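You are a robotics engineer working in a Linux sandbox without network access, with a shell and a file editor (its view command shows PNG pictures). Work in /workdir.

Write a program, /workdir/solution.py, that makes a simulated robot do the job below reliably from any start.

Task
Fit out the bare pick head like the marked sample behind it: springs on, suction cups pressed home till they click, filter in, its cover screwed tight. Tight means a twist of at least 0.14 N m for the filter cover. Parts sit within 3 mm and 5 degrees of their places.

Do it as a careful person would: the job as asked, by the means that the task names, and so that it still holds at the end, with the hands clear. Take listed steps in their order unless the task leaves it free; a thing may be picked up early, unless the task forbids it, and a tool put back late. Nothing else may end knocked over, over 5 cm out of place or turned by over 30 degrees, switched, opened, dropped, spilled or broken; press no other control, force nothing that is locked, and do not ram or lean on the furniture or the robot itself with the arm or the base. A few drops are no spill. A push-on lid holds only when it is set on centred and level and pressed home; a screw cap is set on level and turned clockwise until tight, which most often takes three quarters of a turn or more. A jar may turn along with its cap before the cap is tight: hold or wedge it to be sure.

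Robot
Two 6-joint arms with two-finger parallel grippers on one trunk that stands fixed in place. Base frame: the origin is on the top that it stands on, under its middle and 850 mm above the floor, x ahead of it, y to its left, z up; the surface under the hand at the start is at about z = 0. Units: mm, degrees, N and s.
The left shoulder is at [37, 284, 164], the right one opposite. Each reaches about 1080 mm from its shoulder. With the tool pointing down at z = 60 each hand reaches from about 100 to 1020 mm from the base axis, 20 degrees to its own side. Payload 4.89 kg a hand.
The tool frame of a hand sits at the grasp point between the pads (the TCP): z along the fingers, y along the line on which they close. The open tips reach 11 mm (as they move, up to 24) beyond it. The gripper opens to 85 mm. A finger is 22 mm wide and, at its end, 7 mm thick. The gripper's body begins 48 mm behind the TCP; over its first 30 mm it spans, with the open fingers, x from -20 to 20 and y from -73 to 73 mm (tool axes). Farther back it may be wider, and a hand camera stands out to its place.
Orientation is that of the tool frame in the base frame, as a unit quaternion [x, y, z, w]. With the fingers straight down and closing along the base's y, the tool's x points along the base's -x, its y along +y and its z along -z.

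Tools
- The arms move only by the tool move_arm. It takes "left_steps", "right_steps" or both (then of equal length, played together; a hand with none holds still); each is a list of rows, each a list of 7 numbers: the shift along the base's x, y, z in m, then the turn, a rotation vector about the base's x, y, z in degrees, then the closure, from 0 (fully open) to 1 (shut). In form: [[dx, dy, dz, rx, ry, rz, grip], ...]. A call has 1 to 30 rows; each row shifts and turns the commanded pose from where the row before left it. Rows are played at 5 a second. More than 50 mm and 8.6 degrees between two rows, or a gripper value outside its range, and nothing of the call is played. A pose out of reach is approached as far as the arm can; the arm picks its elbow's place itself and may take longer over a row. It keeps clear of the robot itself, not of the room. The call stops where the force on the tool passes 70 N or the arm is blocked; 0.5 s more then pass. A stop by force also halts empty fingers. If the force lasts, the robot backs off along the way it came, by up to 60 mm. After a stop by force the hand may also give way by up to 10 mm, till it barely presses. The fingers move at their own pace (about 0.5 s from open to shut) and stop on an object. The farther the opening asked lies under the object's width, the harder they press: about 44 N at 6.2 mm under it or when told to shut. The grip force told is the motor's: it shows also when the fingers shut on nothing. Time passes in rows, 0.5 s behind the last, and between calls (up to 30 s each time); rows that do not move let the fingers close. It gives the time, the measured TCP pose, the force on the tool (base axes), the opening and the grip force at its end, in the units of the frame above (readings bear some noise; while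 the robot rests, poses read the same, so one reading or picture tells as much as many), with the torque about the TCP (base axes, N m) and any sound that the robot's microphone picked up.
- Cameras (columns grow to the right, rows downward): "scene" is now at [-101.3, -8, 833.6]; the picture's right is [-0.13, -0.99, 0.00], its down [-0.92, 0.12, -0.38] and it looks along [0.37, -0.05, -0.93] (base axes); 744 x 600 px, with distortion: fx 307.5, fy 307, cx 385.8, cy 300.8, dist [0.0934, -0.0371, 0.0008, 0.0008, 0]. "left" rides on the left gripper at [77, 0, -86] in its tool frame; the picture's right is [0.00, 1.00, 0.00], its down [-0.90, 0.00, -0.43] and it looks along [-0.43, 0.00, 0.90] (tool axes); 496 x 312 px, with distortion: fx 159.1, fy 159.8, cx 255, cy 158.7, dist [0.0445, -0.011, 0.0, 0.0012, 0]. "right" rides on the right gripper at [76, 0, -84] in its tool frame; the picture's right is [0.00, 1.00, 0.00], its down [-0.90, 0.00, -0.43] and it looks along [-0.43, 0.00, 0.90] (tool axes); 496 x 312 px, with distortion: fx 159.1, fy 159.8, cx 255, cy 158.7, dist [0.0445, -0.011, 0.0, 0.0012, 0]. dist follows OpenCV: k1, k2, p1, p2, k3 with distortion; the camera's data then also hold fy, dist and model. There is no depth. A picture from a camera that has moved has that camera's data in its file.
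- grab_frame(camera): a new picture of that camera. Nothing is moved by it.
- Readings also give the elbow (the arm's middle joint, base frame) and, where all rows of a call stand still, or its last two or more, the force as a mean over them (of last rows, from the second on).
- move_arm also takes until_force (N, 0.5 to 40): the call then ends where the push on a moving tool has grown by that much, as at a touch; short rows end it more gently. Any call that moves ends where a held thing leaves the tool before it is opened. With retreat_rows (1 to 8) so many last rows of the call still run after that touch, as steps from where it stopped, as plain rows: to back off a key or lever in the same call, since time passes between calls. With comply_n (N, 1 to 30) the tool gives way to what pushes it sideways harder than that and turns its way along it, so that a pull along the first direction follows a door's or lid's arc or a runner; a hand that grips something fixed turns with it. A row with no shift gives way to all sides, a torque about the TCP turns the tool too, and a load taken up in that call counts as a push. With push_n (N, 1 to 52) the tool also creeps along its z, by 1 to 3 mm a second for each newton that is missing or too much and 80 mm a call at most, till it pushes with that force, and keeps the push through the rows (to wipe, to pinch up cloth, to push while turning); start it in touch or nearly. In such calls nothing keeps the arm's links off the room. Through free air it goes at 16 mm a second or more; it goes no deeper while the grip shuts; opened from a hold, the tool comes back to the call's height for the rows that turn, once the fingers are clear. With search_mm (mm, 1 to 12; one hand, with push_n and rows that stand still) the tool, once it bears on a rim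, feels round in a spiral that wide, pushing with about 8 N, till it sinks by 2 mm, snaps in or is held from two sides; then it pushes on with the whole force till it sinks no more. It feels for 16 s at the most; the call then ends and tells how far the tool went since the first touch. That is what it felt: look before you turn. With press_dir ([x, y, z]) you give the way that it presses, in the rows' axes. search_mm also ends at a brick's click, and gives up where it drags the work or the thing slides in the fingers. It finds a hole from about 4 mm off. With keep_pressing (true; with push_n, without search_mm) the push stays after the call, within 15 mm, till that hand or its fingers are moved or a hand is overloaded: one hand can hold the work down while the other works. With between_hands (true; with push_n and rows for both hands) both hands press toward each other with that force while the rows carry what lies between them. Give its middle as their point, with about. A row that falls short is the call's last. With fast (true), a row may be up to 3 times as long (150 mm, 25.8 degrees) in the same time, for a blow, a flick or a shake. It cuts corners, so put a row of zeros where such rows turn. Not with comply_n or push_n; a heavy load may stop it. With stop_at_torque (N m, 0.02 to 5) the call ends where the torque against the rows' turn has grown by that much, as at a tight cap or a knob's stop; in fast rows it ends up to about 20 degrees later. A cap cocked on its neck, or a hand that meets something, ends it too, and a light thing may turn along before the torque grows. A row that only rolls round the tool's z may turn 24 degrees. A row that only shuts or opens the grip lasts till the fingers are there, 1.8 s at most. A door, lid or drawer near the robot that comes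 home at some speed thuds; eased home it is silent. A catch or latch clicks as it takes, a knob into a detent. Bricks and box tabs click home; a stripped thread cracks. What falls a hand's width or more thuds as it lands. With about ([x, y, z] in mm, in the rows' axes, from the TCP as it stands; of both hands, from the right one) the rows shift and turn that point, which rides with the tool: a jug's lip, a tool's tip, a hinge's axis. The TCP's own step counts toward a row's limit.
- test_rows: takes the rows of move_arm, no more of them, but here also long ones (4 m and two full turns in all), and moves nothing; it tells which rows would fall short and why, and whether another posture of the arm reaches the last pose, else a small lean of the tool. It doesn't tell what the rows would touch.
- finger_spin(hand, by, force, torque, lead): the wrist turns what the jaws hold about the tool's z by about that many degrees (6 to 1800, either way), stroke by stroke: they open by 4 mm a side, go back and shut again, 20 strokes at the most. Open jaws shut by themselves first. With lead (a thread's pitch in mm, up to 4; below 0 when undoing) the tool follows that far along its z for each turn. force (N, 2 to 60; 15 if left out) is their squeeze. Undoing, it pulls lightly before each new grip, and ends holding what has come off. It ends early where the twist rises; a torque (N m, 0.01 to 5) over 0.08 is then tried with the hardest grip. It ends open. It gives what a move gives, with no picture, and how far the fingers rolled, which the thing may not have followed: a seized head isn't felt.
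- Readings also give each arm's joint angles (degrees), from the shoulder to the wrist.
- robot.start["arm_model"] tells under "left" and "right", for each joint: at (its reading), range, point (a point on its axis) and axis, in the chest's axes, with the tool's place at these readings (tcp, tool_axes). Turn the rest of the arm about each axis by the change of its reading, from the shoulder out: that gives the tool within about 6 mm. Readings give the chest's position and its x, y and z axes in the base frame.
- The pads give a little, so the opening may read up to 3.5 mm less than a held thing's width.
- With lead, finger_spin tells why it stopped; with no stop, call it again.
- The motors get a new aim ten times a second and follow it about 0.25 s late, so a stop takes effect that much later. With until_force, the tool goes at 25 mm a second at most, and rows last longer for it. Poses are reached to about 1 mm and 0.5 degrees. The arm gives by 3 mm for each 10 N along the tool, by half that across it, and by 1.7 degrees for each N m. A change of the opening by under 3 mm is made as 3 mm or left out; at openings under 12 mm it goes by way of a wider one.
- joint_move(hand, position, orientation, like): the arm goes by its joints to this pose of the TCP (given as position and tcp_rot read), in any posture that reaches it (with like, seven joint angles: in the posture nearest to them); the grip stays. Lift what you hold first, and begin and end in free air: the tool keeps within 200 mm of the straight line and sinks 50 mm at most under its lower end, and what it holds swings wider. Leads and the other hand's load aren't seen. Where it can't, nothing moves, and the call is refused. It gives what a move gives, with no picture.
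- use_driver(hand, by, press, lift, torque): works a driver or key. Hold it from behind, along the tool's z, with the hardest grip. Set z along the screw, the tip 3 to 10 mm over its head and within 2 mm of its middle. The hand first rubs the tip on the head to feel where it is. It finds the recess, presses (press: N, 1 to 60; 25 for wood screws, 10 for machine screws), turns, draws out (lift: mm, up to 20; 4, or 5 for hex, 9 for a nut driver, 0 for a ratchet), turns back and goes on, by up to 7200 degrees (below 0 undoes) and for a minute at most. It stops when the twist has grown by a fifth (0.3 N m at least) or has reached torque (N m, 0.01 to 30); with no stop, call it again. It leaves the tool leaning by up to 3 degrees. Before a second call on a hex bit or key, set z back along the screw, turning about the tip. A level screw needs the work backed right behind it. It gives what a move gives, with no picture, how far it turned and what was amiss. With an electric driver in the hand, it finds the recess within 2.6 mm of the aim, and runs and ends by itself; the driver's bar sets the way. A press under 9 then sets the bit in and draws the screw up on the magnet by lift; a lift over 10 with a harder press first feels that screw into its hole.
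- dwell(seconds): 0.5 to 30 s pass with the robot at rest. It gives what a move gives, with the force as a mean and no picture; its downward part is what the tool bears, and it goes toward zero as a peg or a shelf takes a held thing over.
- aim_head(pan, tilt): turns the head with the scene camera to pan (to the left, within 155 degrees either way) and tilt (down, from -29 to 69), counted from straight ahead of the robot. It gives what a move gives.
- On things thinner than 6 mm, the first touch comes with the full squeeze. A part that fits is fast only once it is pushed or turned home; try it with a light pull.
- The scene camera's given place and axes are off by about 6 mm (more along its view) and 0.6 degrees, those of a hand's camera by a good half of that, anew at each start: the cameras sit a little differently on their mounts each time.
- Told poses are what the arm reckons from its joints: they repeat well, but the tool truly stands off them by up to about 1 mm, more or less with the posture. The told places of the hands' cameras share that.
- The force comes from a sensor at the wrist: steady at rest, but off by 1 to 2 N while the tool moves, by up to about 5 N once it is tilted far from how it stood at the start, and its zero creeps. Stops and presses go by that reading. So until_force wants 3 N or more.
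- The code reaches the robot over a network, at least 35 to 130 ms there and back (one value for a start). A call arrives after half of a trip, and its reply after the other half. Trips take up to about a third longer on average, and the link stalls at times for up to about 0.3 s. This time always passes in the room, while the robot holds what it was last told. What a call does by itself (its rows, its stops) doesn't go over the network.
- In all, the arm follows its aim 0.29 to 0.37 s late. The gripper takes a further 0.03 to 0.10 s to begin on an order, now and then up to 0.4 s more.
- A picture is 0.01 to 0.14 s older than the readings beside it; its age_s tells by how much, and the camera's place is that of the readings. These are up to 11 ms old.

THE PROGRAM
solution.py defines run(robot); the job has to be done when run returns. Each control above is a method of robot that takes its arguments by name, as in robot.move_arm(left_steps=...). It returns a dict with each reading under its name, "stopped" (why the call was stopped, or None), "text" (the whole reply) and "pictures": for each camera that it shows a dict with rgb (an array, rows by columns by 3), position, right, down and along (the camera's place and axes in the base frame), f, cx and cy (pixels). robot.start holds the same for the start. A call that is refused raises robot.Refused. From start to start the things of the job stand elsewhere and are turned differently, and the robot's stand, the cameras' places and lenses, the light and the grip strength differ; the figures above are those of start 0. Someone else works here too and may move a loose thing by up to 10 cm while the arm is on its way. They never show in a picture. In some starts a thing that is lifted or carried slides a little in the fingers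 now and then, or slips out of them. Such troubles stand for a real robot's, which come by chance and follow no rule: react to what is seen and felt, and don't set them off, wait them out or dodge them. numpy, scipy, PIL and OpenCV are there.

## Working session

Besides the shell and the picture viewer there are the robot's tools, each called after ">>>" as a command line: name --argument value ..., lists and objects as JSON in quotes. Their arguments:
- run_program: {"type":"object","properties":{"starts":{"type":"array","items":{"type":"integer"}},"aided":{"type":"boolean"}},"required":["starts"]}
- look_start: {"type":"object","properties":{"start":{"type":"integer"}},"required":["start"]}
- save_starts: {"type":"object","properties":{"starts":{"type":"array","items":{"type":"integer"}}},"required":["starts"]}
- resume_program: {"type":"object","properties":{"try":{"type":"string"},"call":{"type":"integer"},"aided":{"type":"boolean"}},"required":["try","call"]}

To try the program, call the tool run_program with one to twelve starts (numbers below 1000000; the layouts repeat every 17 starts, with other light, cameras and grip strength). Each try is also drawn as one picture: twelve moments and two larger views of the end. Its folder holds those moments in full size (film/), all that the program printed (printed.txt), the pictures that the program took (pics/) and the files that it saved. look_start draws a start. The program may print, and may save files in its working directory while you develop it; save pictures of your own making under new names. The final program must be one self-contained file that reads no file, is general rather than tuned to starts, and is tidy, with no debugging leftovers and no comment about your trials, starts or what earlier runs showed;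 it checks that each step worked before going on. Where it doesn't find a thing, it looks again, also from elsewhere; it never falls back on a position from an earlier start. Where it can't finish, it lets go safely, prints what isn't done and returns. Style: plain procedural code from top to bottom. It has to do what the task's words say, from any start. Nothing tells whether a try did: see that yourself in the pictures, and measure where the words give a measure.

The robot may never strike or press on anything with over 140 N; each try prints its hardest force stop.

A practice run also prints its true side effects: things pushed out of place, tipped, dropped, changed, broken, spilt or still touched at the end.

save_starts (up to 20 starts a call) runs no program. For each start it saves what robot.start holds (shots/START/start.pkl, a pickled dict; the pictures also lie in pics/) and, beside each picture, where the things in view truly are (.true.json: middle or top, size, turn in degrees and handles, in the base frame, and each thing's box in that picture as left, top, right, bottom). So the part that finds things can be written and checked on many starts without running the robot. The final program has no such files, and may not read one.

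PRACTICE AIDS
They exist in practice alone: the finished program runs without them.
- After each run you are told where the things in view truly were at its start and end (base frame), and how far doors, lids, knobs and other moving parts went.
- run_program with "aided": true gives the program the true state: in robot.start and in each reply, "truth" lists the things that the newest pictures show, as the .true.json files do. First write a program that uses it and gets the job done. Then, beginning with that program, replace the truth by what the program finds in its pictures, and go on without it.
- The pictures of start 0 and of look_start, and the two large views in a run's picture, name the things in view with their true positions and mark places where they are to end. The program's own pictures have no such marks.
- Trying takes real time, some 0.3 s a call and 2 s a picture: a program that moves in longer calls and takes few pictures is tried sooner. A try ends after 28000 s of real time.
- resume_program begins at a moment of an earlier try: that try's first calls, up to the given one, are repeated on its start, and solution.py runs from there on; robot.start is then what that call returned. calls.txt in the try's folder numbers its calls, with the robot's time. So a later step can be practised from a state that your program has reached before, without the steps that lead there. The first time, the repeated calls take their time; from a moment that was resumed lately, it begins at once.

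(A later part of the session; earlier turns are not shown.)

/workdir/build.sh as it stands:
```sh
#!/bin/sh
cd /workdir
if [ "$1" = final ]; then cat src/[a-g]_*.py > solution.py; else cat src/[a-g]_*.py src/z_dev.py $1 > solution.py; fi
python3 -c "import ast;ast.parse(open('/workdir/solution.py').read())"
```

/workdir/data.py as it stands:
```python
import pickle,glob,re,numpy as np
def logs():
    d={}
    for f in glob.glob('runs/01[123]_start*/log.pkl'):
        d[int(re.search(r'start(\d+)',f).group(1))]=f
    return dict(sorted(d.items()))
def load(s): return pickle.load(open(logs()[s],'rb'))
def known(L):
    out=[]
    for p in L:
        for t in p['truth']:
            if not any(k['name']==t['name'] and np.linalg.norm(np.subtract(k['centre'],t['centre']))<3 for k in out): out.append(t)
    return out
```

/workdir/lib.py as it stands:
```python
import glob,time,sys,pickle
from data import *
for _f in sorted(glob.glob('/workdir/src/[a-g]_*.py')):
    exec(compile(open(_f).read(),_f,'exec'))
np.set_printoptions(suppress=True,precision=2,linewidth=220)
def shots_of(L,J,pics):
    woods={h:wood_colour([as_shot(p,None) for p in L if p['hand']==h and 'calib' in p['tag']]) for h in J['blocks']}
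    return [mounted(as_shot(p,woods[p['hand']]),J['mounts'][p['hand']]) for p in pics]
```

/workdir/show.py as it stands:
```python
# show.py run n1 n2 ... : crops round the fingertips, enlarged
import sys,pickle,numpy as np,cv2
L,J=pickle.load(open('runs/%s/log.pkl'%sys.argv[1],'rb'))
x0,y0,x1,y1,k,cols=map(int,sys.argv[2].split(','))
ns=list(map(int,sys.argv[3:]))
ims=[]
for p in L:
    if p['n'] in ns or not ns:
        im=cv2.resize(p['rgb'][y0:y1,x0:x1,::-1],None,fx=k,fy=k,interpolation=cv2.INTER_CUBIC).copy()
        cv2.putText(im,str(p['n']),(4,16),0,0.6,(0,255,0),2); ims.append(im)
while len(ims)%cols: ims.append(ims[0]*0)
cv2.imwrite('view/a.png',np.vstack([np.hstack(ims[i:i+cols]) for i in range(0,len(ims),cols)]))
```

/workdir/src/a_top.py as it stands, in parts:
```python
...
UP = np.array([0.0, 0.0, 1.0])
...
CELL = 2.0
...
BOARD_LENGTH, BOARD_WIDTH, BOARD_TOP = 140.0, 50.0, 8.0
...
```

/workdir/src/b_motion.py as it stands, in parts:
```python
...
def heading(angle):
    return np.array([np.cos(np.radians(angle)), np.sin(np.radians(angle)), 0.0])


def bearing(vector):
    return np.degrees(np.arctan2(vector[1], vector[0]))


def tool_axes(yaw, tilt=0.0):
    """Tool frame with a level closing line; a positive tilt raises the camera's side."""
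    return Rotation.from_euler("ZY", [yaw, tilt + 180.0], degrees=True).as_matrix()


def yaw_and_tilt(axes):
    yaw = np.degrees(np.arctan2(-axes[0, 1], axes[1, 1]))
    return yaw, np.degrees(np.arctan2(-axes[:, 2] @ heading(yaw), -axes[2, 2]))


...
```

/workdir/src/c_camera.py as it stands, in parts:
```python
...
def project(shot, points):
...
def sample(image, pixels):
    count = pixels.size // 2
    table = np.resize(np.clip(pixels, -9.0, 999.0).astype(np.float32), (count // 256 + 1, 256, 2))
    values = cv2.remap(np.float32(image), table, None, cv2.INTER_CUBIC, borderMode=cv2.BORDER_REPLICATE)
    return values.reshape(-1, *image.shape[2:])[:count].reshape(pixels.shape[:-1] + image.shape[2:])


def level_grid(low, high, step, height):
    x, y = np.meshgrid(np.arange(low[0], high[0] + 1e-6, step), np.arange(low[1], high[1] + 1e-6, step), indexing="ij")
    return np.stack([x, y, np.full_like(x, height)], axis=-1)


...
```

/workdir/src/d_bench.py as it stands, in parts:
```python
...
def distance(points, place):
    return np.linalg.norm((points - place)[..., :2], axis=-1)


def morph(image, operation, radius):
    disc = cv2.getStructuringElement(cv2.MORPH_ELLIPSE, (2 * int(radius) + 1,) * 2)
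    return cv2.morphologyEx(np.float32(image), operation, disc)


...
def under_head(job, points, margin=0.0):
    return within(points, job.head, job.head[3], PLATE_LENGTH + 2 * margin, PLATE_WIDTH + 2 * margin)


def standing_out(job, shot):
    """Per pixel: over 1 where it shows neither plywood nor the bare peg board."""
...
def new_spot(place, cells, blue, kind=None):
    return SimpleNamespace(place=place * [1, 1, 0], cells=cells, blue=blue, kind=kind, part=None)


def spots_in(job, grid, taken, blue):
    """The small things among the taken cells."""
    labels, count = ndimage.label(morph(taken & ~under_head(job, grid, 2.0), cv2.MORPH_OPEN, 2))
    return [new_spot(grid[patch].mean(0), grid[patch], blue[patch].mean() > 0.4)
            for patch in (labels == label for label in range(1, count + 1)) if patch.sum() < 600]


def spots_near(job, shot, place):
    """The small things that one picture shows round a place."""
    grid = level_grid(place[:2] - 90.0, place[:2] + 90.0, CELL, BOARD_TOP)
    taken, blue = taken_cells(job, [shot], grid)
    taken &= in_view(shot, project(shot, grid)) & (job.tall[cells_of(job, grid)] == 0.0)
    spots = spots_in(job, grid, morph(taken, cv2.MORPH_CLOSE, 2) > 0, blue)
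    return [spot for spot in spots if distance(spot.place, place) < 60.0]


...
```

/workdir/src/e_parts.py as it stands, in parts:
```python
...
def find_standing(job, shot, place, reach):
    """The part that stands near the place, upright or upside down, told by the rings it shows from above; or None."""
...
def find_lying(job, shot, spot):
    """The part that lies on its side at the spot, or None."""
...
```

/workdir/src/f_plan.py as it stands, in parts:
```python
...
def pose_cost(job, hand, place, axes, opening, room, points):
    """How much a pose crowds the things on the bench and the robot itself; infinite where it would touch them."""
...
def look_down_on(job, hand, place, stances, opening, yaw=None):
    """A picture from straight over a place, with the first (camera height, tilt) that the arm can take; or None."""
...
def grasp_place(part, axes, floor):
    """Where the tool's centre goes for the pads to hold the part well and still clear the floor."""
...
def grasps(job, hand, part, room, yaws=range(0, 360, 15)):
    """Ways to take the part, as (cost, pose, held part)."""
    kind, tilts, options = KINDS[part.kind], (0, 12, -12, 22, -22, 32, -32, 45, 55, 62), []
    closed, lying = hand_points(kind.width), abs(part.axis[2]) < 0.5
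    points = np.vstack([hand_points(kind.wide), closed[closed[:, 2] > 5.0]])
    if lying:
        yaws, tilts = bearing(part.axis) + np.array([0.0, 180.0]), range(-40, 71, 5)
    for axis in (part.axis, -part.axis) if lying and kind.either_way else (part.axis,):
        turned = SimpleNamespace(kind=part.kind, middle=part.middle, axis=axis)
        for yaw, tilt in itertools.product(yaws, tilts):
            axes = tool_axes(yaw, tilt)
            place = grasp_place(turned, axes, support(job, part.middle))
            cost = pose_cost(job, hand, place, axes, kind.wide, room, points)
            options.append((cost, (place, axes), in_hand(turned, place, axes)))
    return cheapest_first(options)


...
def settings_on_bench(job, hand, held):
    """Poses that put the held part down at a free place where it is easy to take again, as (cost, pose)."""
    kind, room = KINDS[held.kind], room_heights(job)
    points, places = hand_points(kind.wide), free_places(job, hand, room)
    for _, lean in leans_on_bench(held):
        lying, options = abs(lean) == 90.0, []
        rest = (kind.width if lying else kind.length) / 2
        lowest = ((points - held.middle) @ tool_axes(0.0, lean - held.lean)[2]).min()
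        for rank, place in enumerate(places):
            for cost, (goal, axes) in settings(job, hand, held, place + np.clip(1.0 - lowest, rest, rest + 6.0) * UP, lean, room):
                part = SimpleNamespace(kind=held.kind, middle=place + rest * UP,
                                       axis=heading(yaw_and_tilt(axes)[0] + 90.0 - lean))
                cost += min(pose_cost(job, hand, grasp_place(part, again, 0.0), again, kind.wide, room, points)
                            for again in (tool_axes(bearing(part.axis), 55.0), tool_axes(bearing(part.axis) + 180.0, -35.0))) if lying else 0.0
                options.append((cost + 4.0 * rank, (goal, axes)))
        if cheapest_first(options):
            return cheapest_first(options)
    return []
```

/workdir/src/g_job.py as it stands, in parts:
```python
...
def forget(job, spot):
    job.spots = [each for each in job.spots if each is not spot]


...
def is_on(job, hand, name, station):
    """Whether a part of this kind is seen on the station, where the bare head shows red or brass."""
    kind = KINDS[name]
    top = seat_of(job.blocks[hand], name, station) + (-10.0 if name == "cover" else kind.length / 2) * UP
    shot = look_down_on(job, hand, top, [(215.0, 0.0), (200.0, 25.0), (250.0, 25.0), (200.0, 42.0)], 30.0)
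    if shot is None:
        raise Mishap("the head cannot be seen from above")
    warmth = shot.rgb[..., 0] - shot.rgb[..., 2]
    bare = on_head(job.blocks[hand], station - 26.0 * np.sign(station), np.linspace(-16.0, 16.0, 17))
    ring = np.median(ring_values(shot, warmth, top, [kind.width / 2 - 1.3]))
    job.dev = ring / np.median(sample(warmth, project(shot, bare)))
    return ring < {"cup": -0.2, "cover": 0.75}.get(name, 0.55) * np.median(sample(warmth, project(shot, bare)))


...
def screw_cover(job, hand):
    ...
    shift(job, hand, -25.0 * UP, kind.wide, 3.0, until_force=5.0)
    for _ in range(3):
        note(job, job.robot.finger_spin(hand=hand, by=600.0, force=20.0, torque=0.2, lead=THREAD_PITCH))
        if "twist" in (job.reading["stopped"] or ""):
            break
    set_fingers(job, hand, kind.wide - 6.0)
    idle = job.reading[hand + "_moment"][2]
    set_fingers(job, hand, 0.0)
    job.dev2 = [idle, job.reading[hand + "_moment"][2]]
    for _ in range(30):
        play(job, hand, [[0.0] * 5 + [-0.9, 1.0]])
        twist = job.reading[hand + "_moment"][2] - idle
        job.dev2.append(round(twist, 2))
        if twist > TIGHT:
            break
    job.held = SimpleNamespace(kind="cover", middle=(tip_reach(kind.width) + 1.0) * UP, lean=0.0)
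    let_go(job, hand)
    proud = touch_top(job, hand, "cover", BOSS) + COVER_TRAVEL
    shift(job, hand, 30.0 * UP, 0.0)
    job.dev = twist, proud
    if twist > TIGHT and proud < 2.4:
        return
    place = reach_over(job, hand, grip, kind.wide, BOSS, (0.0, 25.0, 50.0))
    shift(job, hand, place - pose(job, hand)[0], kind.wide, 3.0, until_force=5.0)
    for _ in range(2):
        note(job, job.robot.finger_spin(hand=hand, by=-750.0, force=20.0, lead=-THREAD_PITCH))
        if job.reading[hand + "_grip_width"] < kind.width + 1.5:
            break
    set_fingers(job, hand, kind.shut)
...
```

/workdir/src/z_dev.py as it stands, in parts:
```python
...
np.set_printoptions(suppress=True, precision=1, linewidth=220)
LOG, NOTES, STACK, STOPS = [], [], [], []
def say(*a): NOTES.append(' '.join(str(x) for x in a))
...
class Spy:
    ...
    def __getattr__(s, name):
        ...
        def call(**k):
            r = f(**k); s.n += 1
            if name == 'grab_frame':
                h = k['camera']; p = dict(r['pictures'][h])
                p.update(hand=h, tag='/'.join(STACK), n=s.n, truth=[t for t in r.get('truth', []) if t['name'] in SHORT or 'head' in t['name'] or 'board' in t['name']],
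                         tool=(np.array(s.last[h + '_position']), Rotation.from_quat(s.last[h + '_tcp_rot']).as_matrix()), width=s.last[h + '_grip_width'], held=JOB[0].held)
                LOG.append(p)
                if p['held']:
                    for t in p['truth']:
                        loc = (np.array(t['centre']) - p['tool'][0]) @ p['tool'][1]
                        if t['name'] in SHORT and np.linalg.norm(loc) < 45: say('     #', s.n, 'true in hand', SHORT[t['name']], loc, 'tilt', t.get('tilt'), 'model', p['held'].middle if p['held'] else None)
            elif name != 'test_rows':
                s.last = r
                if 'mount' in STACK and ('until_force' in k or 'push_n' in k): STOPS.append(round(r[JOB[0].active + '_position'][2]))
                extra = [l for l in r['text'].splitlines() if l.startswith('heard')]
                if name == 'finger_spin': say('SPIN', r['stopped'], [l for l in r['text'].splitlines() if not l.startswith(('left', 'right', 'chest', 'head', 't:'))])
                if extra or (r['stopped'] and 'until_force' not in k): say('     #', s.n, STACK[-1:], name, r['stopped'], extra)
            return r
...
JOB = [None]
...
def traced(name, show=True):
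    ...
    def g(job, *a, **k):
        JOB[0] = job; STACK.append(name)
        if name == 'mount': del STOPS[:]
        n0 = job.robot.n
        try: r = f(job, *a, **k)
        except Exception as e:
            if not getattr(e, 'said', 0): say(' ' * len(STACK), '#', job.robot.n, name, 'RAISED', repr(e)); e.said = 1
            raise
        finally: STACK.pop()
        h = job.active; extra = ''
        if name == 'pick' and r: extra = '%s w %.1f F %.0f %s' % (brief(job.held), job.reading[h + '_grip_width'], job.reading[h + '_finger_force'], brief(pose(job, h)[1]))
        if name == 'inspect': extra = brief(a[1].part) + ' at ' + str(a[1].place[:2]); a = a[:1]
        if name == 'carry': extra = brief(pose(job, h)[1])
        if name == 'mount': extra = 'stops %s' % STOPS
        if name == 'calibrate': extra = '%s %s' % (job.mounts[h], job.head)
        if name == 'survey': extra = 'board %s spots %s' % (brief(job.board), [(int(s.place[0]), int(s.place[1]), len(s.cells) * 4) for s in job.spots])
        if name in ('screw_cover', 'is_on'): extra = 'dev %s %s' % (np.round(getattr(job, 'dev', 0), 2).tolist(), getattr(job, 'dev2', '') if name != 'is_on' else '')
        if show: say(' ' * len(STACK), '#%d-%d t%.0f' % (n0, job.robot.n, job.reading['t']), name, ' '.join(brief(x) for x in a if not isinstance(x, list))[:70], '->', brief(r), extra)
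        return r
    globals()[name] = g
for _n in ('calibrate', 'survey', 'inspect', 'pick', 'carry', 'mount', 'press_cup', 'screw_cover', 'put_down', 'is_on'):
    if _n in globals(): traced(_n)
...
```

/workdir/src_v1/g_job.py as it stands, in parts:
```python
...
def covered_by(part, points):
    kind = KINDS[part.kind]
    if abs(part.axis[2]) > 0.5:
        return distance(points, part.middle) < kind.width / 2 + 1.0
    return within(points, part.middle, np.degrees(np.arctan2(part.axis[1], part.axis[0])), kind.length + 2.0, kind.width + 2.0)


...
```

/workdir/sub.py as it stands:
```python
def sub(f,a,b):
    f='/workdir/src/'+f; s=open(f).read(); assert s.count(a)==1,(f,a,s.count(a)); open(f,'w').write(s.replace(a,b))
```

```bash
cd /workdir; cat sub.py; python3 - <<'E'
from sub import sub
sub('d_bench.py','''    """The small things among the taken cells."""
    labels, count = ndimage.label(morph(taken & ~under_head(job, grid, 2.0), cv2.MORPH_OPEN, 2))
    return [new_spot(grid[patch].mean(0), grid[patch], blue[patch].mean() > 0.4)
            for patch in (labels == label for label in range(1, count + 1)) if patch.sum() < 600]
''','''    """The small things among the taken cells; blue ones are kept apart from others that they touch."""
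    spots, blue = [], morph(morph(blue, cv2.MORPH_CLOSE, 3), cv2.MORPH_DILATE, 1)
    for is_blue in (True, False):
        cells = taken & (blue == is_blue) & ~under_head(job, grid, 2.0)
        labels, count = ndimage.label(morph(cells, cv2.MORPH_OPEN, 2))
        patches = (grid[labels == label] for label in range(1, count + 1))
        spots += [new_spot(patch.mean(0), patch, is_blue) for patch in patches if len(patch) < 600]
    return spots
''')
sub('d_bench.py','''    """The small things that one picture shows round a place."""
''','''    """The small things that one picture shows round a place, other than the parts already made out."""
''')
sub('d_bench.py','''    spots = spots_in(job, grid, morph(taken, cv2.MORPH_CLOSE, 2) > 0, blue)
''','''    for part in (spot.part for spot in job.spots if spot.part):
        taken &= ~covered_by(part, grid, 4.0)
    spots = spots_in(job, grid, morph(taken, cv2.MORPH_CLOSE, 2) > 0, blue)
''')
sub('f_plan.py','''                part = SimpleNamespace(kind=held.kind, middle=place + rest * UP,
                                       axis=heading(yaw_and_tilt(axes)[0] + 90.0 - lean))
                cost += min(pose_cost(job, hand, grasp_place(part, again, 0.0), again, kind.wide, room, points)
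                            for again in (tool_axes(bearing(part.axis), 55.0), tool_axes(bearing(part.axis) + 180.0, -35.0))) if lying else 0.0
''','''                if lying:
                    yaw = yaw_and_tilt(axes)[0] + 90.0 - lean
                    part = SimpleNamespace(kind=held.kind, middle=place + rest * UP, axis=heading(yaw))
                    cost += min(120.0, *(pose_cost(job, hand, grasp_place(part, again, 0.0), again, kind.wide, room, points)
                                         for again in (tool_axes(yaw, 55.0), tool_axes(yaw + 180.0, -35.0))))
''')
E
grep -n "def inspect" -A28 src/g_job.py
```

```text
def sub(f,a,b):
    f='/workdir/src/'+f; s=open(f).read(); assert s.count(a)==1,(f,a,s.count(a)); open(f,'w').write(s.replace(a,b))
69:def inspect(job, hand, spot):
70-    """Look at a spot from straight above and note what is there; tells whether the hand could get that view."""
71-    stances = [(190.0, 0.0), (165.0, 25.0), (200.0, 25.0), (165.0, 42.0), (215.0, 0.0), (240.0, 25.0)]
72-    for _ in range(3):
73-        shot = look_down_on(job, hand, spot.place, stances, 30.0)
74-        if shot is None:
75-            return False
76-        nearby = spots_near(job, shot, spot.place)
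77-        job.spots += [each for each in nearby if all(distance(each.place, old.place) > 14.0 for old in job.spots)]
78-        spot.part = find_standing(job, shot, spot.place, 7.0)
79-        if spot.part is None:
80-            same = min(nearby, key=lambda each: distance(each.place, spot.place), default=None)
81-            if same is None or distance(same.place, spot.place) > 14.0:
82-                forget(job, spot)
83-                break
84-            spot.place, spot.cells, spot.blue = same.place, same.cells, same.blue
85-            spot.part = find_standing(job, shot, spot.place, 14.0) or find_lying(job, shot, spot)
86-        spot.kind = spot.part.kind if spot.part else "other"
87-        if spot.part:
88-            spot.place, spot.cells = spot.part.middle * [1, 1, 0], job.grid[covered_by(spot.part, job.grid, 1.0)]
89-            job.tall[covered_by(spot.part, job.grid, 7.0)] = 0.0
90-        if distance(spot.place, shot.origin) < 3.0:
91-            break
92-    return True
93-
94-
95-def likeliest_spot(job, name, passed):
96-    """The spot most likely to hold a part of this kind, or None."""
97-    def doubt(spot):
```

```bash
cd /workdir; python3 - <<'E'
s=open('src/g_job.py').read()
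a=s.index('def inspect(job'); b=s.index('def likeliest_spot')
s=s[:a]+'''def make_out(job, shot, spot):
    """Note which part the picture shows at the spot; tells whether anything is there."""
    spot.part = find_standing(job, shot, spot.place, 7.0)
    if spot.part is None:
        same = min(spots_near(job, shot, spot.place), key=lambda each: distance(each.place, spot.place), default=None)
        if same is None or distance(same.place, spot.place) > 14.0:
            return False
        spot.place, spot.cells, spot.blue = same.place, same.cells, same.blue
        upright = find_standing(job, shot, spot.place, 14.0)
        spot.part = upright if upright and (upright.kind == "cup") == spot.blue else find_lying(job, shot, spot)
    spot.kind = spot.part.kind if spot.part else "other"
    if spot.part:
        spot.place, spot.cells = spot.part.middle * [1, 1, 0], job.grid[covered_by(spot.part, job.grid, 1.0)]
        job.tall[covered_by(spot.part, job.grid, 7.0)] = 0.0
    return True


def inspect(job, hand, spot):
    """Look at a spot from straight above and note what is there and near it; tells whether the hand got that view."""
    stances = [(190.0, 0.0), (165.0, 25.0), (200.0, 25.0), (165.0, 42.0), (215.0, 0.0), (240.0, 25.0)]
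    for _ in range(3):
        shot = look_down_on(job, hand, spot.place, stances, 30.0)
        if shot is None:
            return False
        if not make_out(job, shot, spot):
            forget(job, spot)
            break
        if distance(spot.place, shot.origin) < 3.0:
            break
    job.spots += [each for each in spots_near(job, shot, spot.place)
                  if all(distance(each.place, old.place) > 12.0 for old in job.spots)]
    return True


'''+s[b:]
open('src/g_job.py','w').write(s)
from sub import sub
sub('g_job.py','''    job.dev = ring / np.median(sample(warmth, project(shot, bare)))
''','')
sub('g_job.py','''    job.dev2 = [idle, job.reading[hand + "_moment"][2]]
''','')
sub('g_job.py','''        job.dev2.append(round(twist, 2))
''','')
sub('g_job.py','''    job.dev = twist, proud
''','')
sub('z_dev.py','''                extra = [l for l''','''                if STACK[-1:] == ['screw_cover'] and name == 'move_arm' and len(k[JOB[0].active + '_steps']) == 1: TW.append(round(r[JOB[0].active + '_moment'][2], 2))
                extra = [l for l''')
sub('z_dev.py','LOG, NOTES, STACK, STOPS = [], [], [], []','LOG, NOTES, STACK, STOPS, TW = [], [], [], [], []')
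sub('z_dev.py','''        if name in ('screw_cover', 'is_on'): extra = 'dev %s %s' % (np.round(getattr(job, 'dev', 0), 2).tolist(), getattr(job, 'dev2', '') if name != 'is_on' else '')''','''        if name == 'screw_cover': extra = 'twists %s' % TW; del TW[:]
        if name == 'is_on': extra = 'dev ' ''')
sub('z_dev.py',"'screw_cover', 'put_down', 'is_on')","'screw_cover', 'put_down', 'is_on', 'touch_top')")
E
cat b.sh; cat > t_j.py <<'E'
# replay make_out on logged inspect pictures; report mis-identifications and phantom spots
exec(open("lib.py").read())
SH={'spindle spring':'spring','suction cup':'cup','filter cartridge':'filter','filter cover':'cover'}
tot=bad=0
for d in sorted(sum([glob.glob('runs/%s*'%a) for a in sys.argv[1:]],[])):
    L,J=pickle.load(open(d+'/log.pkl','rb'))
    job=SimpleNamespace(**J); job.grid=level_grid(job.head[:2] - [400.0, 640.0], job.head[:2] + [360.0, 640.0], CELL, BOARD_TOP)
    tall=job.tall.copy()
    pics=[p for p in L if p['tag'].endswith('inspect')][:22]
    for p,shot in zip(pics,shots_of(L,J,pics)):
        T=[(SH[t['name']],np.array(t['centre'],float),t.get('tilt')) for t in p['truth'] if t['name'] in SH]
        T.sort(key=lambda t:distance(t[1],shot.origin))
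        if not T or distance(T[0][1],shot.origin)>14: continue
        job.tall=tall.copy(); spot=new_spot(shot.origin,np.zeros((0,3)),T[0][0]=='cup'); job.spots=[spot]
        ok=make_out(job,shot,spot); tot+=1
        near=spots_near(job,shot,spot.place)
        ph=[(np.round(s.place[:2]),len(s.cells)*4,s.blue) for s in near if min(distance(s.place,t[1]) for t in T)>12]
        wrong=not spot.part or spot.part.kind!=T[0][0] or distance(spot.part.middle,T[0][1])>3
        miss=[t for t in T[1:] if distance(t[1],spot.place)<45 and t[1][2]<25 and all(distance(s.place,t[1])>8 for s in near)]
        if wrong or ph or miss:
            bad+=1; print(d[5:],p['n'],T[0],'->',spot.part and (spot.part.kind,spot.part.middle),'WRONG'*wrong,'phantoms',ph,'missed',miss)
print(tot,bad)
E
python3 t_j.py 026 022 2>&1 | cut -c1-260
```

```text
#!/bin/sh
python brief.py $1 | grep -v "inspect .* None" | grep -v "^   [0-9]* . [a-z]* ([-0-9,]*) up 1 tilt [-0-9]* w [0-9.]* | \[[0-9, ]*\] | on True" | grep -v "^   SPIN\|   survey\|^    | on False" | cut -c1-250 | awk '/fetch RAISED/{c++; if(c>2) next} /==/{c=0} {print}'
Traceback (most recent call last):
  File "/workdir/t_j.py", line 21, in <module>
    bad+=1; print(d[5:],p['n'],T[0],'->',spot.part and (spot.part.kind,spot.part.middle),'WRONG'*wrong,'phantoms',ph,'missed',miss)
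                                                                                         ~~~~~~~^~~~~~
TypeError: can't multiply sequence by non-int of type 'numpy.bool'
```

```bash
cd /workdir; sed -i "s/'WRONG'\*wrong/'WRONG'*bool(wrong)/" t_j.py; time python3 t_j.py 026 022 2>&1 | cut -c1-260
```

```text
022_start52 307 ('cover', array([353., -81.,  19.]), 0) -> ('cover', array([352.21, -79.95,  19.  ]))  phantoms [(array([397., -93.]), 1656, False)] missed []
022_start57 102 ('spring', array([138., 228.,  23.]), 0) -> None WRONG phantoms [] missed []
026_start65 127 ('spring', array([148., 232.,  23.]), 0) -> ('spring', array([148.35, 232.09,  23.  ]))  phantoms [(array([180., 247.]), 512, False)] missed []
026_start67 209 ('spring', array([208., 145.,   7.]), 90) -> ('spring', array([207.75, 146.93,   6.85]))  phantoms [] missed [('spring', array([219., 119.,  21.]), 0)]
026_start67 212 ('spring', array([208., 145.,   7.]), 90) -> ('spring', array([207.56, 147.28,   6.85]))  phantoms [] missed [('spring', array([219., 119.,  21.]), 0)]
026_start69 319 ('cover', array([353., -81.,  19.]), 0) -> ('cover', array([352.78, -80.11,  19.  ]))  phantoms [(array([313., -56.]), 68, False)] missed []
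026_start69 387 ('cover', array([353., -81.,  19.]), 0) -> None WRONG phantoms [] missed []
185 7
real	1m7.821s
user	1m5.314s
sys	0m2.017s
```

```bash
cd /workdir; grep -n "#9[0-9]-\|#10[0-9]-" runs/022_start57/notes.txt | cut -c1-200; python3 show.py 022_start57 175,20,335,160,4,2 102 105; grep survey runs/022_start57/notes.txt
```

```text
4:  #99-105 t115 inspect left -> True <spring [138.3 228.4  23. ] [0. 0. 1.]> at [138.3 228.4]
5:  #105-117 t132 pick left <spring <spring [138.3 228.4  23. ] [0. 0. 1.]>> -> True <spring [-1.4  0.  24.2] -12.0> w 14.0 F 18 yaw -30 tilt 12
 #55-99 t101 survey  -> None board ([125.3 259.7   8. ] 124.0) spots [(102, -153, 460), (137, 3, 408), (144, 236, 228), (171, 213, 228), (194, -269, 612), (187, 65, 108), (202, -488, 88), (262, -215, 1012), (310, 3, 356), (150, 222, 0), (125, 259, 0), (100, 297, 0)]
 #207-251 t306 survey  -> None board ([125.3 259.7   8. ] 124.0) spots [(88, -47, 464), (102, -153, 468), (195, -269, 596), (187, 52, 168), (262, -215, 1016), (310, 3, 348), (150, 222, 0), (125, 259, 0), (100, 297, 0)]
```

View /workdir/view/a.png

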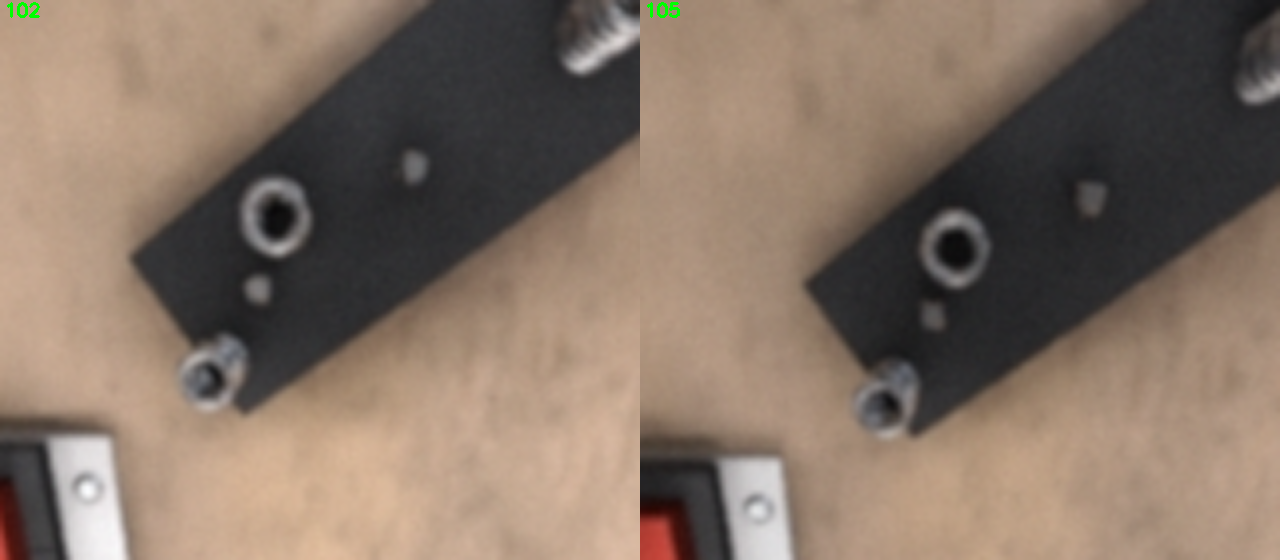

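```bash
cd /workdir; cat > t_k.py <<'E'
exec(open("lib.py").read())
L,J=pickle.load(open('runs/022_start57/log.pkl','rb'))
job=SimpleNamespace(**J); job.grid=level_grid(job.head[:2] - [400.0, 640.0], job.head[:2] + [360.0, 640.0], CELL, BOARD_TOP)
p=[p for p in L if p['n']==102]; shot=shots_of(L,J,p)[0]
job.spots=[]
print(shot.origin,[(s.place,len(s.cells)*4) for s in spots_near(job,shot,shot.origin)])
print(find_standing(job,shot,shot.origin,7.),find_standing(job,shot,shot.origin,14.))
im=np.clip(standing_out(job,shot),0,2)/2*255
cv2.imwrite('view/a.png',cv2.resize(np.uint8(im[20:160,175:335]),None,fx=4,fy=4))
E
python3 t_k.py
```

```text
[145.85 237.36 192.16] [(array([137.88, 225.75,   0.  ]), 272), (array([175.9 , 207.86,   0.  ]), 352)]
None namespace(kind='spring', middle=array([138.55, 228.16,  23.  ]), axis=array([0., 0., 1.]))
```

View /workdir/view/a.png

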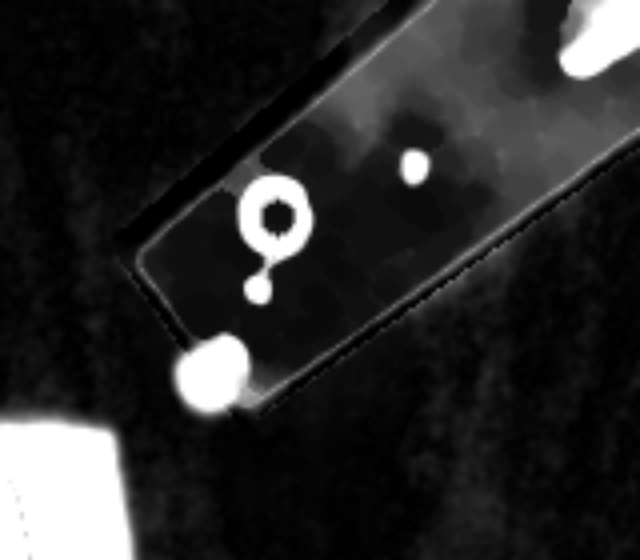

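```bash
cd /workdir; python3 - <<'E'
from sub import sub
sub('g_job.py','''        job.tall[covered_by(spot.part, job.grid, 7.0)] = 0.0
''','''        job.spots = [each for each in job.spots if each is spot or not covered_by(spot.part, each.place, 0.0)]
        job.tall[covered_by(spot.part, job.grid, 7.0)] = 0.0
''')
E
cat > fault_test.py <<'E'

_press, _touch = press, touch_top
FAULTS = {'cup': 2, 'cover': 1}
def press(job, hand, opening, force, **o):
    if 'mount' in STACK and FAULTS['cup']:
        FAULTS['cup'] -= 1
        say('FAULT cup left loose')
        if FAULTS['cup']: _press(job, hand, opening, 5.0)
        return True
    return _press(job, hand, opening, force, **o)
def touch_top(job, hand, name, station):
    r = _touch(job, hand, name, station)
    if name == 'cover' and FAULTS['cover']:
        FAULTS['cover'] -= 1
        say('FAULT cover proud'); return r + 4
    return r
E
./build.sh fault_test.py
```

```text
(no output)
```

>>> run_program --starts '[29,70,71]' --aided true

```text
start 29: the program ran to its end; ended at 938 s after 504 calls; force stops 0; side effects: none; picture: runs/027_start29/film.png
truly, at the start (base frame, mm): spindle spring middle [277.0, 654.0, 15.0], turned -159.0 degrees; spindle spring middle [269.0, 541.0, 23.0], turned -82.0 degrees; spindle spring middle [338.0, 392.0, 15.0], turned 104.0 degrees; filter cartridge middle [123.0, 685.0, 13.0], turned -32.0 degrees; suction cup middle [355.0, 229.0, 10.0], turned -175.0 degrees; suction cup middle [364.0, 120.0, 10.0], turned -115.0 degrees; suction cup middle [110.0, 4.0, 10.0], turned 95.0 degrees; filter cover middle [362.0, 45.0, 19.0], turned -145.0 degrees; start button middle [462.0, 5.0, 62.0], slid to -0.0 (shut 0.0, open 4.0); main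 switch middle [528.0, 5.0, 66.0], turned to 90.0 degrees (shut 0.0, open 90.0); stop button middle [462.0, -75.0, 62.0], slid to -0.0 (shut 0.0, open 4.0); speed dial middle [528.0, -75.0, 66.0], turned to 0.0 degrees (shut -60.0, open 60.0); zero button middle [462.0, -155.0, 62.0], slid to -0.0 (shut 0.0, open 4.0); direction switch middle [528.0, -155.0, 66.0], turned to 45.0 degrees (shut -45.0, open 45.0); tarnished contact middle [438.0, 111.0, 5.0], turned 86.0 degrees; tarnished contact middle [430.0, 143.0, 5.0], turned -90.0 degrees
truly, at the end (base frame, mm): spindle spring middle [275.0, 326.0, 43.0], turned -157.0 degrees; spindle spring middle [275.0, 377.0, 43.0], turned -84.0 degrees; spindle spring middle [275.0, 273.0, 43.0], turned -1.0 degrees; filter cartridge middle [275.0, 221.0, 48.0], turned 160.0 degrees; suction cup middle [275.0, 274.0, 68.0], turned 139.0 degrees; suction cup middle [275.0, 326.0, 70.0], turned -92.0 degrees; suction cup middle [275.0, 378.0, 68.0], turned -45.0 degrees; filter cover middle [275.0, 222.0, 48.0], turned 65.0 degrees; steel parts dish middle [260.0, -840.0, 21.0], turned -90.0 degrees; parts scale tare button middle [394.0, -695.0, 19.0], slid to -0.0 (shut 0.0, open 2.0); peg board middle [269.0, 541.0, 9.0], turned -82.0 degrees
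truly, parts that move: start button slides from 0 (shut) to 4 (open) mm: -0 at the start, -0 to -0 on the way, -0 at the end; main switch turns from 0 (shut) to 90 (open) degrees: 90 at the start, 90 to 90 on the way, 90 at the end; stop button slides from 0 (shut) to 4 (open) mm: -0 at the start, -0 to -0 on the way, -0 at the end; speed dial turns from -60 (shut) to 60 (open) degrees: 0 at the start, 0 to 0 on the way, 0 at the end; zero button slides from 0 (shut) to 4 (open) mm: -0 at the start, -0 to -0 on the way, -0 at the end; direction switch turns from -45 (shut) to 45 (open) degrees: 45 at the start, 45 to 45 on the way, 45 at the end; parts scale tare button slides from 0 (shut) to 2 (open) mm: -0 at the start, -0 to -0 on the way, -0 at the end; emergency stop slides from 0 (shut) to 8 (open) mm: 0 at the start, 0 to 0 on the way, 0 at the end
the cup is no longer where it was; trying again
the cover does not screw down tight; trying again

start 70: the program ran to its end; ended at 31 s after 40 calls; force stops 0; side effects: none; picture: runs/027_start70/film.png
truly, at the start (base frame, mm): spindle spring middle [202.0, 248.0, 23.0], turned -91.0 degrees; spindle spring middle [204.0, 169.0, 23.0], turned 138.0 degrees; spindle spring middle [123.0, 49.0, 15.0], turned 18.0 degrees; filter cartridge middle [341.0, -47.0, 13.0], turned 27.0 degrees; suction cup middle [149.0, -114.0, 10.0], turned 137.0 degrees; suction cup middle [120.0, -193.0, 10.0], turned -127.0 degrees; suction cup middle [196.0, -287.0, 10.0], turned -79.0 degrees; filter cover middle [334.0, -191.0, 19.0], turned -156.0 degrees; main switch middle [528.0, -295.0, 66.0], turned to 90.0 degrees (shut 0.0, open 90.0); start button middle [462.0, -295.0, 62.0], slid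 to -0.0 (shut 0.0, open 4.0); speed dial middle [528.0, -375.0, 66.0], turned to 0.0 degrees (shut -60.0, open 60.0); stop button middle [462.0, -375.0, 62.0], slid to -0.0 (shut 0.0, open 4.0); direction switch middle [528.0, -455.0, 66.0], turned to 45.0 degrees (shut -45.0, open 45.0); zero button middle [462.0, -455.0, 62.0], slid to -0.0 (shut 0.0, open 4.0); tarnished contact middle [438.0, -189.0, 5.0], turned 86.0 degrees; tarnished contact middle [430.0, -157.0, 5.0], turned -90.0 degrees
truly, at the end (base frame, mm): spindle spring middle [202.0, 248.0, 23.0], turned -91.0 degrees; spindle spring middle [204.0, 169.0, 23.0], turned 138.0 degrees; spindle spring middle [123.0, 49.0, 15.0], turned 18.0 degrees; filter cartridge middle [341.0, -47.0, 13.0], turned 27.0 degrees; suction cup middle [149.0, -114.0, 10.0], turned 137.0 degrees; suction cup middle [120.0, -193.0, 10.0], turned -127.0 degrees; suction cup middle [196.0, -287.0, 10.0], turned -79.0 degrees; filter cover middle [334.0, -191.0, 19.0], turned -156.0 degrees; bare pick head middle [275.0, 0.0, 37.0], turned -90.0 degrees; peg board middle [201.0, 204.0, 9.0], turned -91.0 degrees; tarnished contact middle [430.0, -157.0, 5.0], turned -90.0 degrees; yellow rework tray middle [450.0, -140.0, 14.0], turned -90.0 degrees; tarnished contact middle [465.0, -125.0, 5.0], turned 80.0 degrees; tarnished contact middle [438.0, -189.0, 5.0], turned 86.0 degrees; start button middle [462.0, -295.0, 62.0], slid to -0.0 (shut 0.0, open 4.0); main switch middle [528.0, -295.0, 66.0], turned to 90.0 degrees (shut 0.0, open 90.0)
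truly, parts that move: main switch turns from 0 (shut) to 90 (open) degrees: 90 at the start, 90 to 90 on the way, 90 at the end; start button slides from 0 (shut) to 4 (open) mm: -0 at the start, -0 to -0 on the way, -0 at the end; speed dial turns from -60 (shut) to 60 (open) degrees: 0 at the start, 0 to 0 on the way, 0 at the end; stop button slides from 0 (shut) to 4 (open) mm: -0 at the start, -0 to -0 on the way, -0 at the end; direction switch turns from -45 (shut) to 45 (open) degrees: 45 at the start, 45 to 45 on the way, 45 at the end; zero button slides from 0 (shut) to 4 (open) mm: -0 at the start, -0 to -0 on the way, -0 at the end
Stopped: the left hand cannot be taken out of the way. Not fitted: spring, spring, spring, cup, cup, cup, filter, cover.

start 71: the program ran to its end; ended at 1332 s after 997 calls; force stops 0; side effects: none; picture: runs/027_start71/film.png
truly, at the start (base frame, mm): spindle spring middle [257.0, 447.0, 15.0], turned 155.0 degrees; spindle spring middle [135.0, 195.0, 23.0], turned -91.0 degrees; filter cartridge middle [361.0, 389.0, 13.0], turned 165.0 degrees; suction cup middle [115.0, -43.0, 10.0], turned -96.0 degrees; suction cup middle [221.0, -132.0, 10.0], turned -93.0 degrees; suction cup middle [301.0, -121.0, 10.0], turned -72.0 degrees; filter cover middle [352.0, -179.0, 19.0], turned -25.0 degrees; copper contact middle [440.0, 471.0, 5.0], turned 86.0 degrees; copper contact middle [440.0, 440.0, 5.0], turned -92.0 degrees; copper contact middle [440.0, 503.0, 5.0], turned -84.0 degrees; blue parts tray middle [470.0, 455.0, 14.0], turned -90.0 degrees; copper contact middle [470.0, 471.0, 5.0], turned 85.0 degrees; copper contact middle [440.0, 406.0, 5.0], turned 81.0 degrees;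 copper contact middle [470.0, 439.0, 5.0], turned -81.0 degrees; copper contact middle [470.0, 506.0, 5.0], turned -80.0 degrees; copper contact middle [470.0, 404.0, 5.0], turned 97.0 degrees
truly, at the end (base frame, mm): spindle spring middle [274.0, 24.0, 43.0], turned -160.0 degrees; filter cartridge middle [361.0, 389.0, 13.0], turned 165.0 degrees; suction cup middle [275.0, 129.0, 89.0], turned -171.0 degrees; suction cup middle [275.0, 76.0, 68.0], turned -80.0 degrees; suction cup middle [275.0, 128.0, 68.0], turned -57.0 degrees; filter cover middle [352.0, -179.0, 19.0], turned -25.0 degrees; parts scale tare button middle [394.0, -945.0, 19.0], slid to -0.0 (shut 0.0, open 2.0); parts scale middle [480.0, -890.0, 9.0], turned -90.0 degrees
truly, parts that move: start button slides from 0 (shut) to 4 (open) mm: -0 at the start, -0 to -0 on the way, -0 at the end; main switch turns from 0 (shut) to 90 (open) degrees: 90 at the start, 90 to 90 on the way, 90 at the end; stop button slides from 0 (shut) to 4 (open) mm: -0 at the start, -0 to -0 on the way, -0 at the end; speed dial turns from -60 (shut) to 60 (open) degrees: 0 at the start, 0 to 0 on the way, 0 at the end; direction switch turns from -45 (shut) to 45 (open) degrees: 45 at the start, 45 to 45 on the way, 45 at the end; zero button slides from 0 (shut) to 4 (open) mm: -0 at the start, -0 to -0 on the way, -0 at the end; emergency stop slides from 0 (shut) to 8 (open) mm: 0 at the start, 0 to 0 on the way, 0 at the end; hood lamp switch turns from 0 (shut) to 90 (open) degrees: 90 at the start, 90 to 90 on the way, 90 at the end
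the cup is not on the head; trying again
no cup is to be seen within reach; trying again
no cup is to be seen within reach; trying again
no cup is to be seen within reach; trying again
no cup is to be seen within reach; trying again
no cup is to be seen within reach; trying again
no cup is to be seen within reach; trying again
no cup is to be seen within reach; trying again
no cup is to be seen within reach; trying again
Stopped: the cup could not be fitted. Not fitted: cup, filter, cover.
```

```bash
cd /workdir; cat runs/027_start70/notes.txt | cut -c1-250; tail -12 runs/027_start70/calls.txt | cut -c1-300; echo; grep -v "true in hand" runs/027_start71/notes.txt | sed -n 18,50p | cut -c1-220; echo;  grep -v "true in hand" runs/027_start29/notes.txt | sed -n 18,90p | cut -c1-220
```

```text
 #5-32 t29 calibrate left -> None [-2.5 -2.1 -1.  -0.2 -0.4  0.3] [275.1  -0.3  28.   89.9 199.7  43.8]
  # 36 calibrate RAISED Mishap('the left hand cannot be taken out of the way')
29 26.4 s grab_frame
30 26.5 s test_rows
31 28.9 s move_arm
32 29.0 s grab_frame
33 29.9 s test_rows
34 30.0 s test_rows
35 30.1 s test_rows
36 30.2 s test_rows
37 30.3 s test_rows
38 30.4 s test_rows
39 30.5 s test_rows
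40 30.6 s test_rows

 #164-173 t234 mount left -26.0 -> None stops [70, 67]
 #173-176 t236 is_on left spring -26.0 -> True dev 
  #178-181 t247 inspect right -> True <cup [ 302.  -120.6   10.5] [0. 0. 1.]> at [ 302.  -120.6]
  #181-188 t262 pick right <cup <cup [ 302.  -120.6   10.5] [0. 0. 1.]>> -> True <cup [ 0.7 -0.  19.9] 0.0> w 13.7 F 10 yaw 45 tilt 0
  #188-190 t265 carry right 20.5 -> [276.  128.8  87.9] yaw 60 tilt -0
FAULT cup left loose
 #188-203 t281 mount right 78.0 -> None stops [98, 98]
 #203-206 t283 is_on right cup 78.0 -> False dev 
 #206-209 t285 is_on right cup 78.0 -> False dev 
 #209-253 t328 survey 1 -> None board ([134.5 240.2   8. ] 90.0) spots [(114, -43, 392), (221, -132, 380), (352, -178, 792), (359, 389, 352), (134, 195, 0), (134, 240, 0), (134, 285, 0)]
  #255-258 t350 inspect right -> True <cup [114.8 -43.2  10.5] [0. 0. 1.]> at [114.8 -43.2]
  #258-266 t369 pick right <cup <cup [114.8 -43.2  10.5] [0. 0. 1.]>> -> True <cup [ 0.4 -0.  20.1] 0.0> w 13.2 F 10 yaw 135 tilt -0
  #266-269 t374 carry right 20.5 -> [275.8 128.5  88.1] yaw 60 tilt -0
FAULT cup left loose
 #266-281 t387 mount right 78.0 -> None stops [106]
 #281-284 t389 is_on right cup 78.0 -> True dev 
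     # 287 ['touch_top'] move_arm None ['heard: snap']
  #284-292 t397 touch_top right cup 78.0 -> 17.6 
 #284-294 t401 press_cup right 78.0 -> None 
  #294-297 t404 inspect right -> True <cup [ 222.1 -131.6   10.5] [0. 0. 1.]> at [ 222.1 -131.6]
  #297-304 t416 pick right <cup <cup [ 222.1 -131.6   10.5] [0. 0. 1.]>> -> True <cup [ 0.7  0.  20.3] 0.0> w 13.7 F 10 yaw 30 tilt 0
  #304-306 t419 carry right 20.5 -> [276.3  76.6  88.3] yaw 45 tilt -0
     # 313 ['mount'] move_arm stopped in row 10 (right hand): it sank and bears again, or is held from two sides; the commanded pose is now the measured one ['heard: snap']
 #304-316 t437 mount right 26.0 -> None stops [89, 88]
 #316-319 t439 is_on right cup 26.0 -> True dev 
  #322-325 t452 inspect left -> True <filter [361.4 388.8  13. ] [0. 0. 1.]> at [361.4 388.8]
  #327-330 t461 inspect right -> True <cover [ 352.4 -179.1   19. ] [0. 0. 1.]> at [ 352.4 -179.1]
  #332-335 t472 inspect left -> True None at [134.5 195.2]
  #335-338 t476 inspect left -> True None at [134.5 240.2]
  #338-341 t480 inspect left -> True None at [134.5 285.2]
  # 341 fetch RAISED Mishap('no cup is to be seen within reach')
 #341-344 t484 is_on left cup -26.0 -> False dev 
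 #344-388 t525 survey 1 -> None board ([134.5 240.2   8. ] 90.0) spots [(352, -178, 768), (360, 388, 356), (134, 195, 0), (134, 240, 0), (134, 285, 0)]

  #149-151 t199 carry left 50.0 -> [274.4 273.8  67.5] yaw -75 tilt 0
 #149-162 t216 mount left -26.0 -> None stops [70, 67]
 #162-165 t217 is_on left spring -26.0 -> True dev 
  #165-168 t221 inspect left -> True <cup [108.7   4.4  10.5] [0. 0. 1.]> at [108.7   4.4]
  #168-175 t235 pick left <cup <cup [108.7   4.4  10.5] [0. 0. 1.]>> -> True <cup [ 0.5  0.  19.7] 0.0> w 13.6 F 9 yaw -165 tilt 0
  #175-178 t244 carry left 20.5 -> [274.6 378.2  87.7] yaw 60 tilt -0
FAULT cup left loose
 #175-191 t259 mount left 78.0 -> None stops [100, 93]
 #191-194 t261 is_on left cup 78.0 -> True dev 
  #194-198 t270 touch_top left cup 78.0 -> 0.8 
     # 199 ['press_cup'] move_arm None ['heard: snap']
 #194-200 t274 press_cup left 78.0 -> None 
  #200-203 t277 inspect left -> True <cup [363.1 120.2  10.5] [0. 0. 1.]> at [363.1 120.2]
   # 206 pick RAISED Mishap('the cup is no longer where it was')
 #206-209 t282 is_on left cup 26.0 -> False dev 
 #209-254 t322 survey 1 -> None board ([268.1 540.2   8. ] 98.0) spots [(319, 45, 408), (354, 228, 384), (122, 684, 352), (361, 44, 932), (274, 495, 0), (268, 540, 0), (261, 584, 0)]
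  #254-257 t338 inspect left -> True <cup [318.   46.2  10.5] [0. 0. 1.]> at [318.   46.2]
  #257-264 t348 pick left <cup <cup [318.   46.2  10.5] [0. 0. 1.]>> -> True <cup [ 0.2 -0.  19.7] 0.0> w 13.3 F 9 yaw -15 tilt 0
  #264-266 t352 carry left 20.5 -> [274.5 325.9  87.7] yaw 15 tilt -0
FAULT cup left loose
     # 276 ['mount'] move_arm None ['heard: snap']
 #264-278 t366 mount left 26.0 -> None stops [89]
 #278-281 t368 is_on left cup 26.0 -> True dev 
  #281-284 t370 inspect left -> True <cup [353.7 228.6  10.5] [0. 0. 1.]> at [353.7 228.6]
  #284-292 t383 pick left <cup <cup [353.7 228.6  10.5] [0. 0. 1.]>> -> True <cup [-0.1  0.  20.1] 0.0> w 13.6 F 9 yaw -15 tilt -0
  #292-294 t386 carry left 20.5 -> [274.3 273.9  88.1] yaw -60 tilt -0
     # 304 ['mount'] move_arm stopped in row 10 (left hand): it sank and bears again, or is held from two sides; the commanded pose is now the measured one ['heard: snap']
 #292-307 t405 mount left -26.0 -> None stops [89, 88]
 #307-310 t406 is_on left cup -26.0 -> True dev 
  #310-313 t411 inspect left -> True <filter [123.  685.4  13. ] [0. 0. 1.]> at [123.  685.4]
  #313-320 t427 pick left <filter <filter [123.  685.4  13. ] [0. 0. 1.]>> -> True <filter [-0.1  0.  21.5] 0.0> w 17.7 F 22 yaw 105 tilt -0
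  #320-322 t433 carry left 25.0 -> [274.3 221.9  69.5] yaw -60 tilt -0
 #320-334 t448 mount left -78.0 -> None stops [70]
 #334-337 t450 is_on left filter -78.0 -> True dev 
  #337-340 t452 inspect left -> True <cover [361.2  45.1  19. ] [0. 0. 1.]> at [361.2  45.1]
  #340-348 t465 pick left <cover <cover [361.2  45.1  19. ] [0. 0. 1.]>> -> True <cover [ 0.8  0.  24.8] 0.0> w 32.6 F 21 yaw -30 tilt -0
  #348-350 t468 carry left 38.0 -> [274.9 221.2  76.8] yaw -45 tilt 0
 #348-356 t479 mount left -78.0 -> None stops [78]
 #356-359 t481 is_on left cover -78.0 -> True dev 
SPIN None ['fingers rolled: 600.0', 'strokes: 5']
SPIN the twist at the wrist rose to the torque asked for ['fingers rolled: 493.0', 'strokes: 5', 'stopped: the twist at the wrist rose to the torque asked for']
     # 372 ['screw_cover'] finger_spin the twist at the wrist rose to the torque asked for []
  #379-383 t598 touch_top left cover -78.0 -> -4.7 
FAULT cover proud
SPIN None ['fingers rolled: -750.0', 'strokes: 6']
SPIN it has come off its thread and is still held ['fingers rolled: -390.0', 'strokes: 3', 'stopped: it has come off its thread and is still held']
     # 389 ['screw_cover'] finger_spin it has come off its thread and is still held []
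  # 391 screw_cover RAISED Mishap('the cover does not screw down tight')
  #391-393 t712 carry left 14.0 -> [178.1 144.2  43.3] yaw -45 tilt -0
 #391-397 t718 put_down left -> None 
 #397-400 t721 is_on left cover -78.0 -> False dev 
 #400-445 t759 survey 1 -> None board ([268.1 540.2   8. ] 98.0) spots [(177, 144, 952), (274, 495, 0), (268, 540, 0), (261, 584, 0)]
  #445-448 t776 inspect left -> True <cover [176.8 144.   19. ] [0. 0. 1.]> at [176.8 144. ]
  #448-457 t790 pick left <cover <cover [176.8 144.   19. ] [0. 0. 1.]>> -> True <cover [ 0.6  0.  24.7] 0.0> w 32.0 F 22 yaw -45 tilt -0
  #457-459 t793 carry left 38.0 -> [274.8 221.4  76.7] yaw -45 tilt -0
 #457-471 t810 mount left -78.0 -> None stops [76]
 #471-474 t812 is_on left cover -78.0 -> True dev 
SPIN None ['fingers rolled: 600.0', 'strokes: 5']
SPIN the twist at the wrist rose to the torque asked for ['fingers rolled: 473.0', 'strokes: 5', 'stopped: the twist at the wrist rose to the torque asked for']
     # 487 ['screw_cover'] finger_spin the twist at the wrist rose to the torque asked for []
  #497-501 t931 touch_top left cover -78.0 -> -4.7 
 #474-502 t932 screw_cover left -> None twists [-0.04, -0.05, -0.04, -0.05, -0.04, -0.04, -0.02, -0.06, -0.04, 0.15, 0.19, -0.05, -0.05, -0.02, -0.03, -0.03, -0.02, -0.02, -0.03, -0.03, -0.02, -0.02, 0.18, 0.19, 0.2, 0.1
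```

```bash
cd /workdir; cat exp_base.py; cat e1.py; python3 show.py 027_start71 175,20,335,160,4,2 206 284
```

```text
def restore(robot, run_name):
    J = pickle.load(open('/workdir/runs/%s/log.pkl' % run_name, 'rb'))[1]
    job = SimpleNamespace(**J); job.robot = robot; job.reading = robot.start; JOB[0] = job
    job.grid = level_grid(job.head[:2] - [400.0, 640.0], job.head[:2] + [360.0, 640.0], CELL, BOARD_TOP)
    return job
def truth(job, hand, near=45):
    r = job.robot.grab_frame(camera=hand); p, A = pose(job, hand); out = []
    for t in r['truth']:
        if (t['name'] in SHORT and np.linalg.norm(np.array(t['centre']) - p - 20 * A[:, 2]) < near): out.append((SHORT[t['name']], t['centre'], t['tilt'], (np.array(t['centre']) - p) @ A))
    return out
def state(job, hand):
    r = job.reading
    return 'p %s F %s M %s w %.1f g %.0f' % (r[hand + '_position'], r[hand + '_contact_force'], r[hand + '_moment'], r[hand + '_grip_width'], r[hand + '_finger_force'])
def _run(robot):
    job = restore(robot, '023_start58'); job.held=None; job.active='right'; hand='right'
    for p in ([385,100,40.],[377,150,40.],[275,-118,40.],[302,0,60.],[340,0,40.]):
        travel(job,hand,(np.array(p)+24*UP,tool_axes(0.0 if p[0]!=275 else 90)),0.0)
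        shift(job,hand,-50*UP,0.0,1.0,until_force=3.0)
        print(p, pose(job,hand)[0]-24*UP, job.reading['right_contact_force']); shift(job,hand,60*UP,0.0)
```

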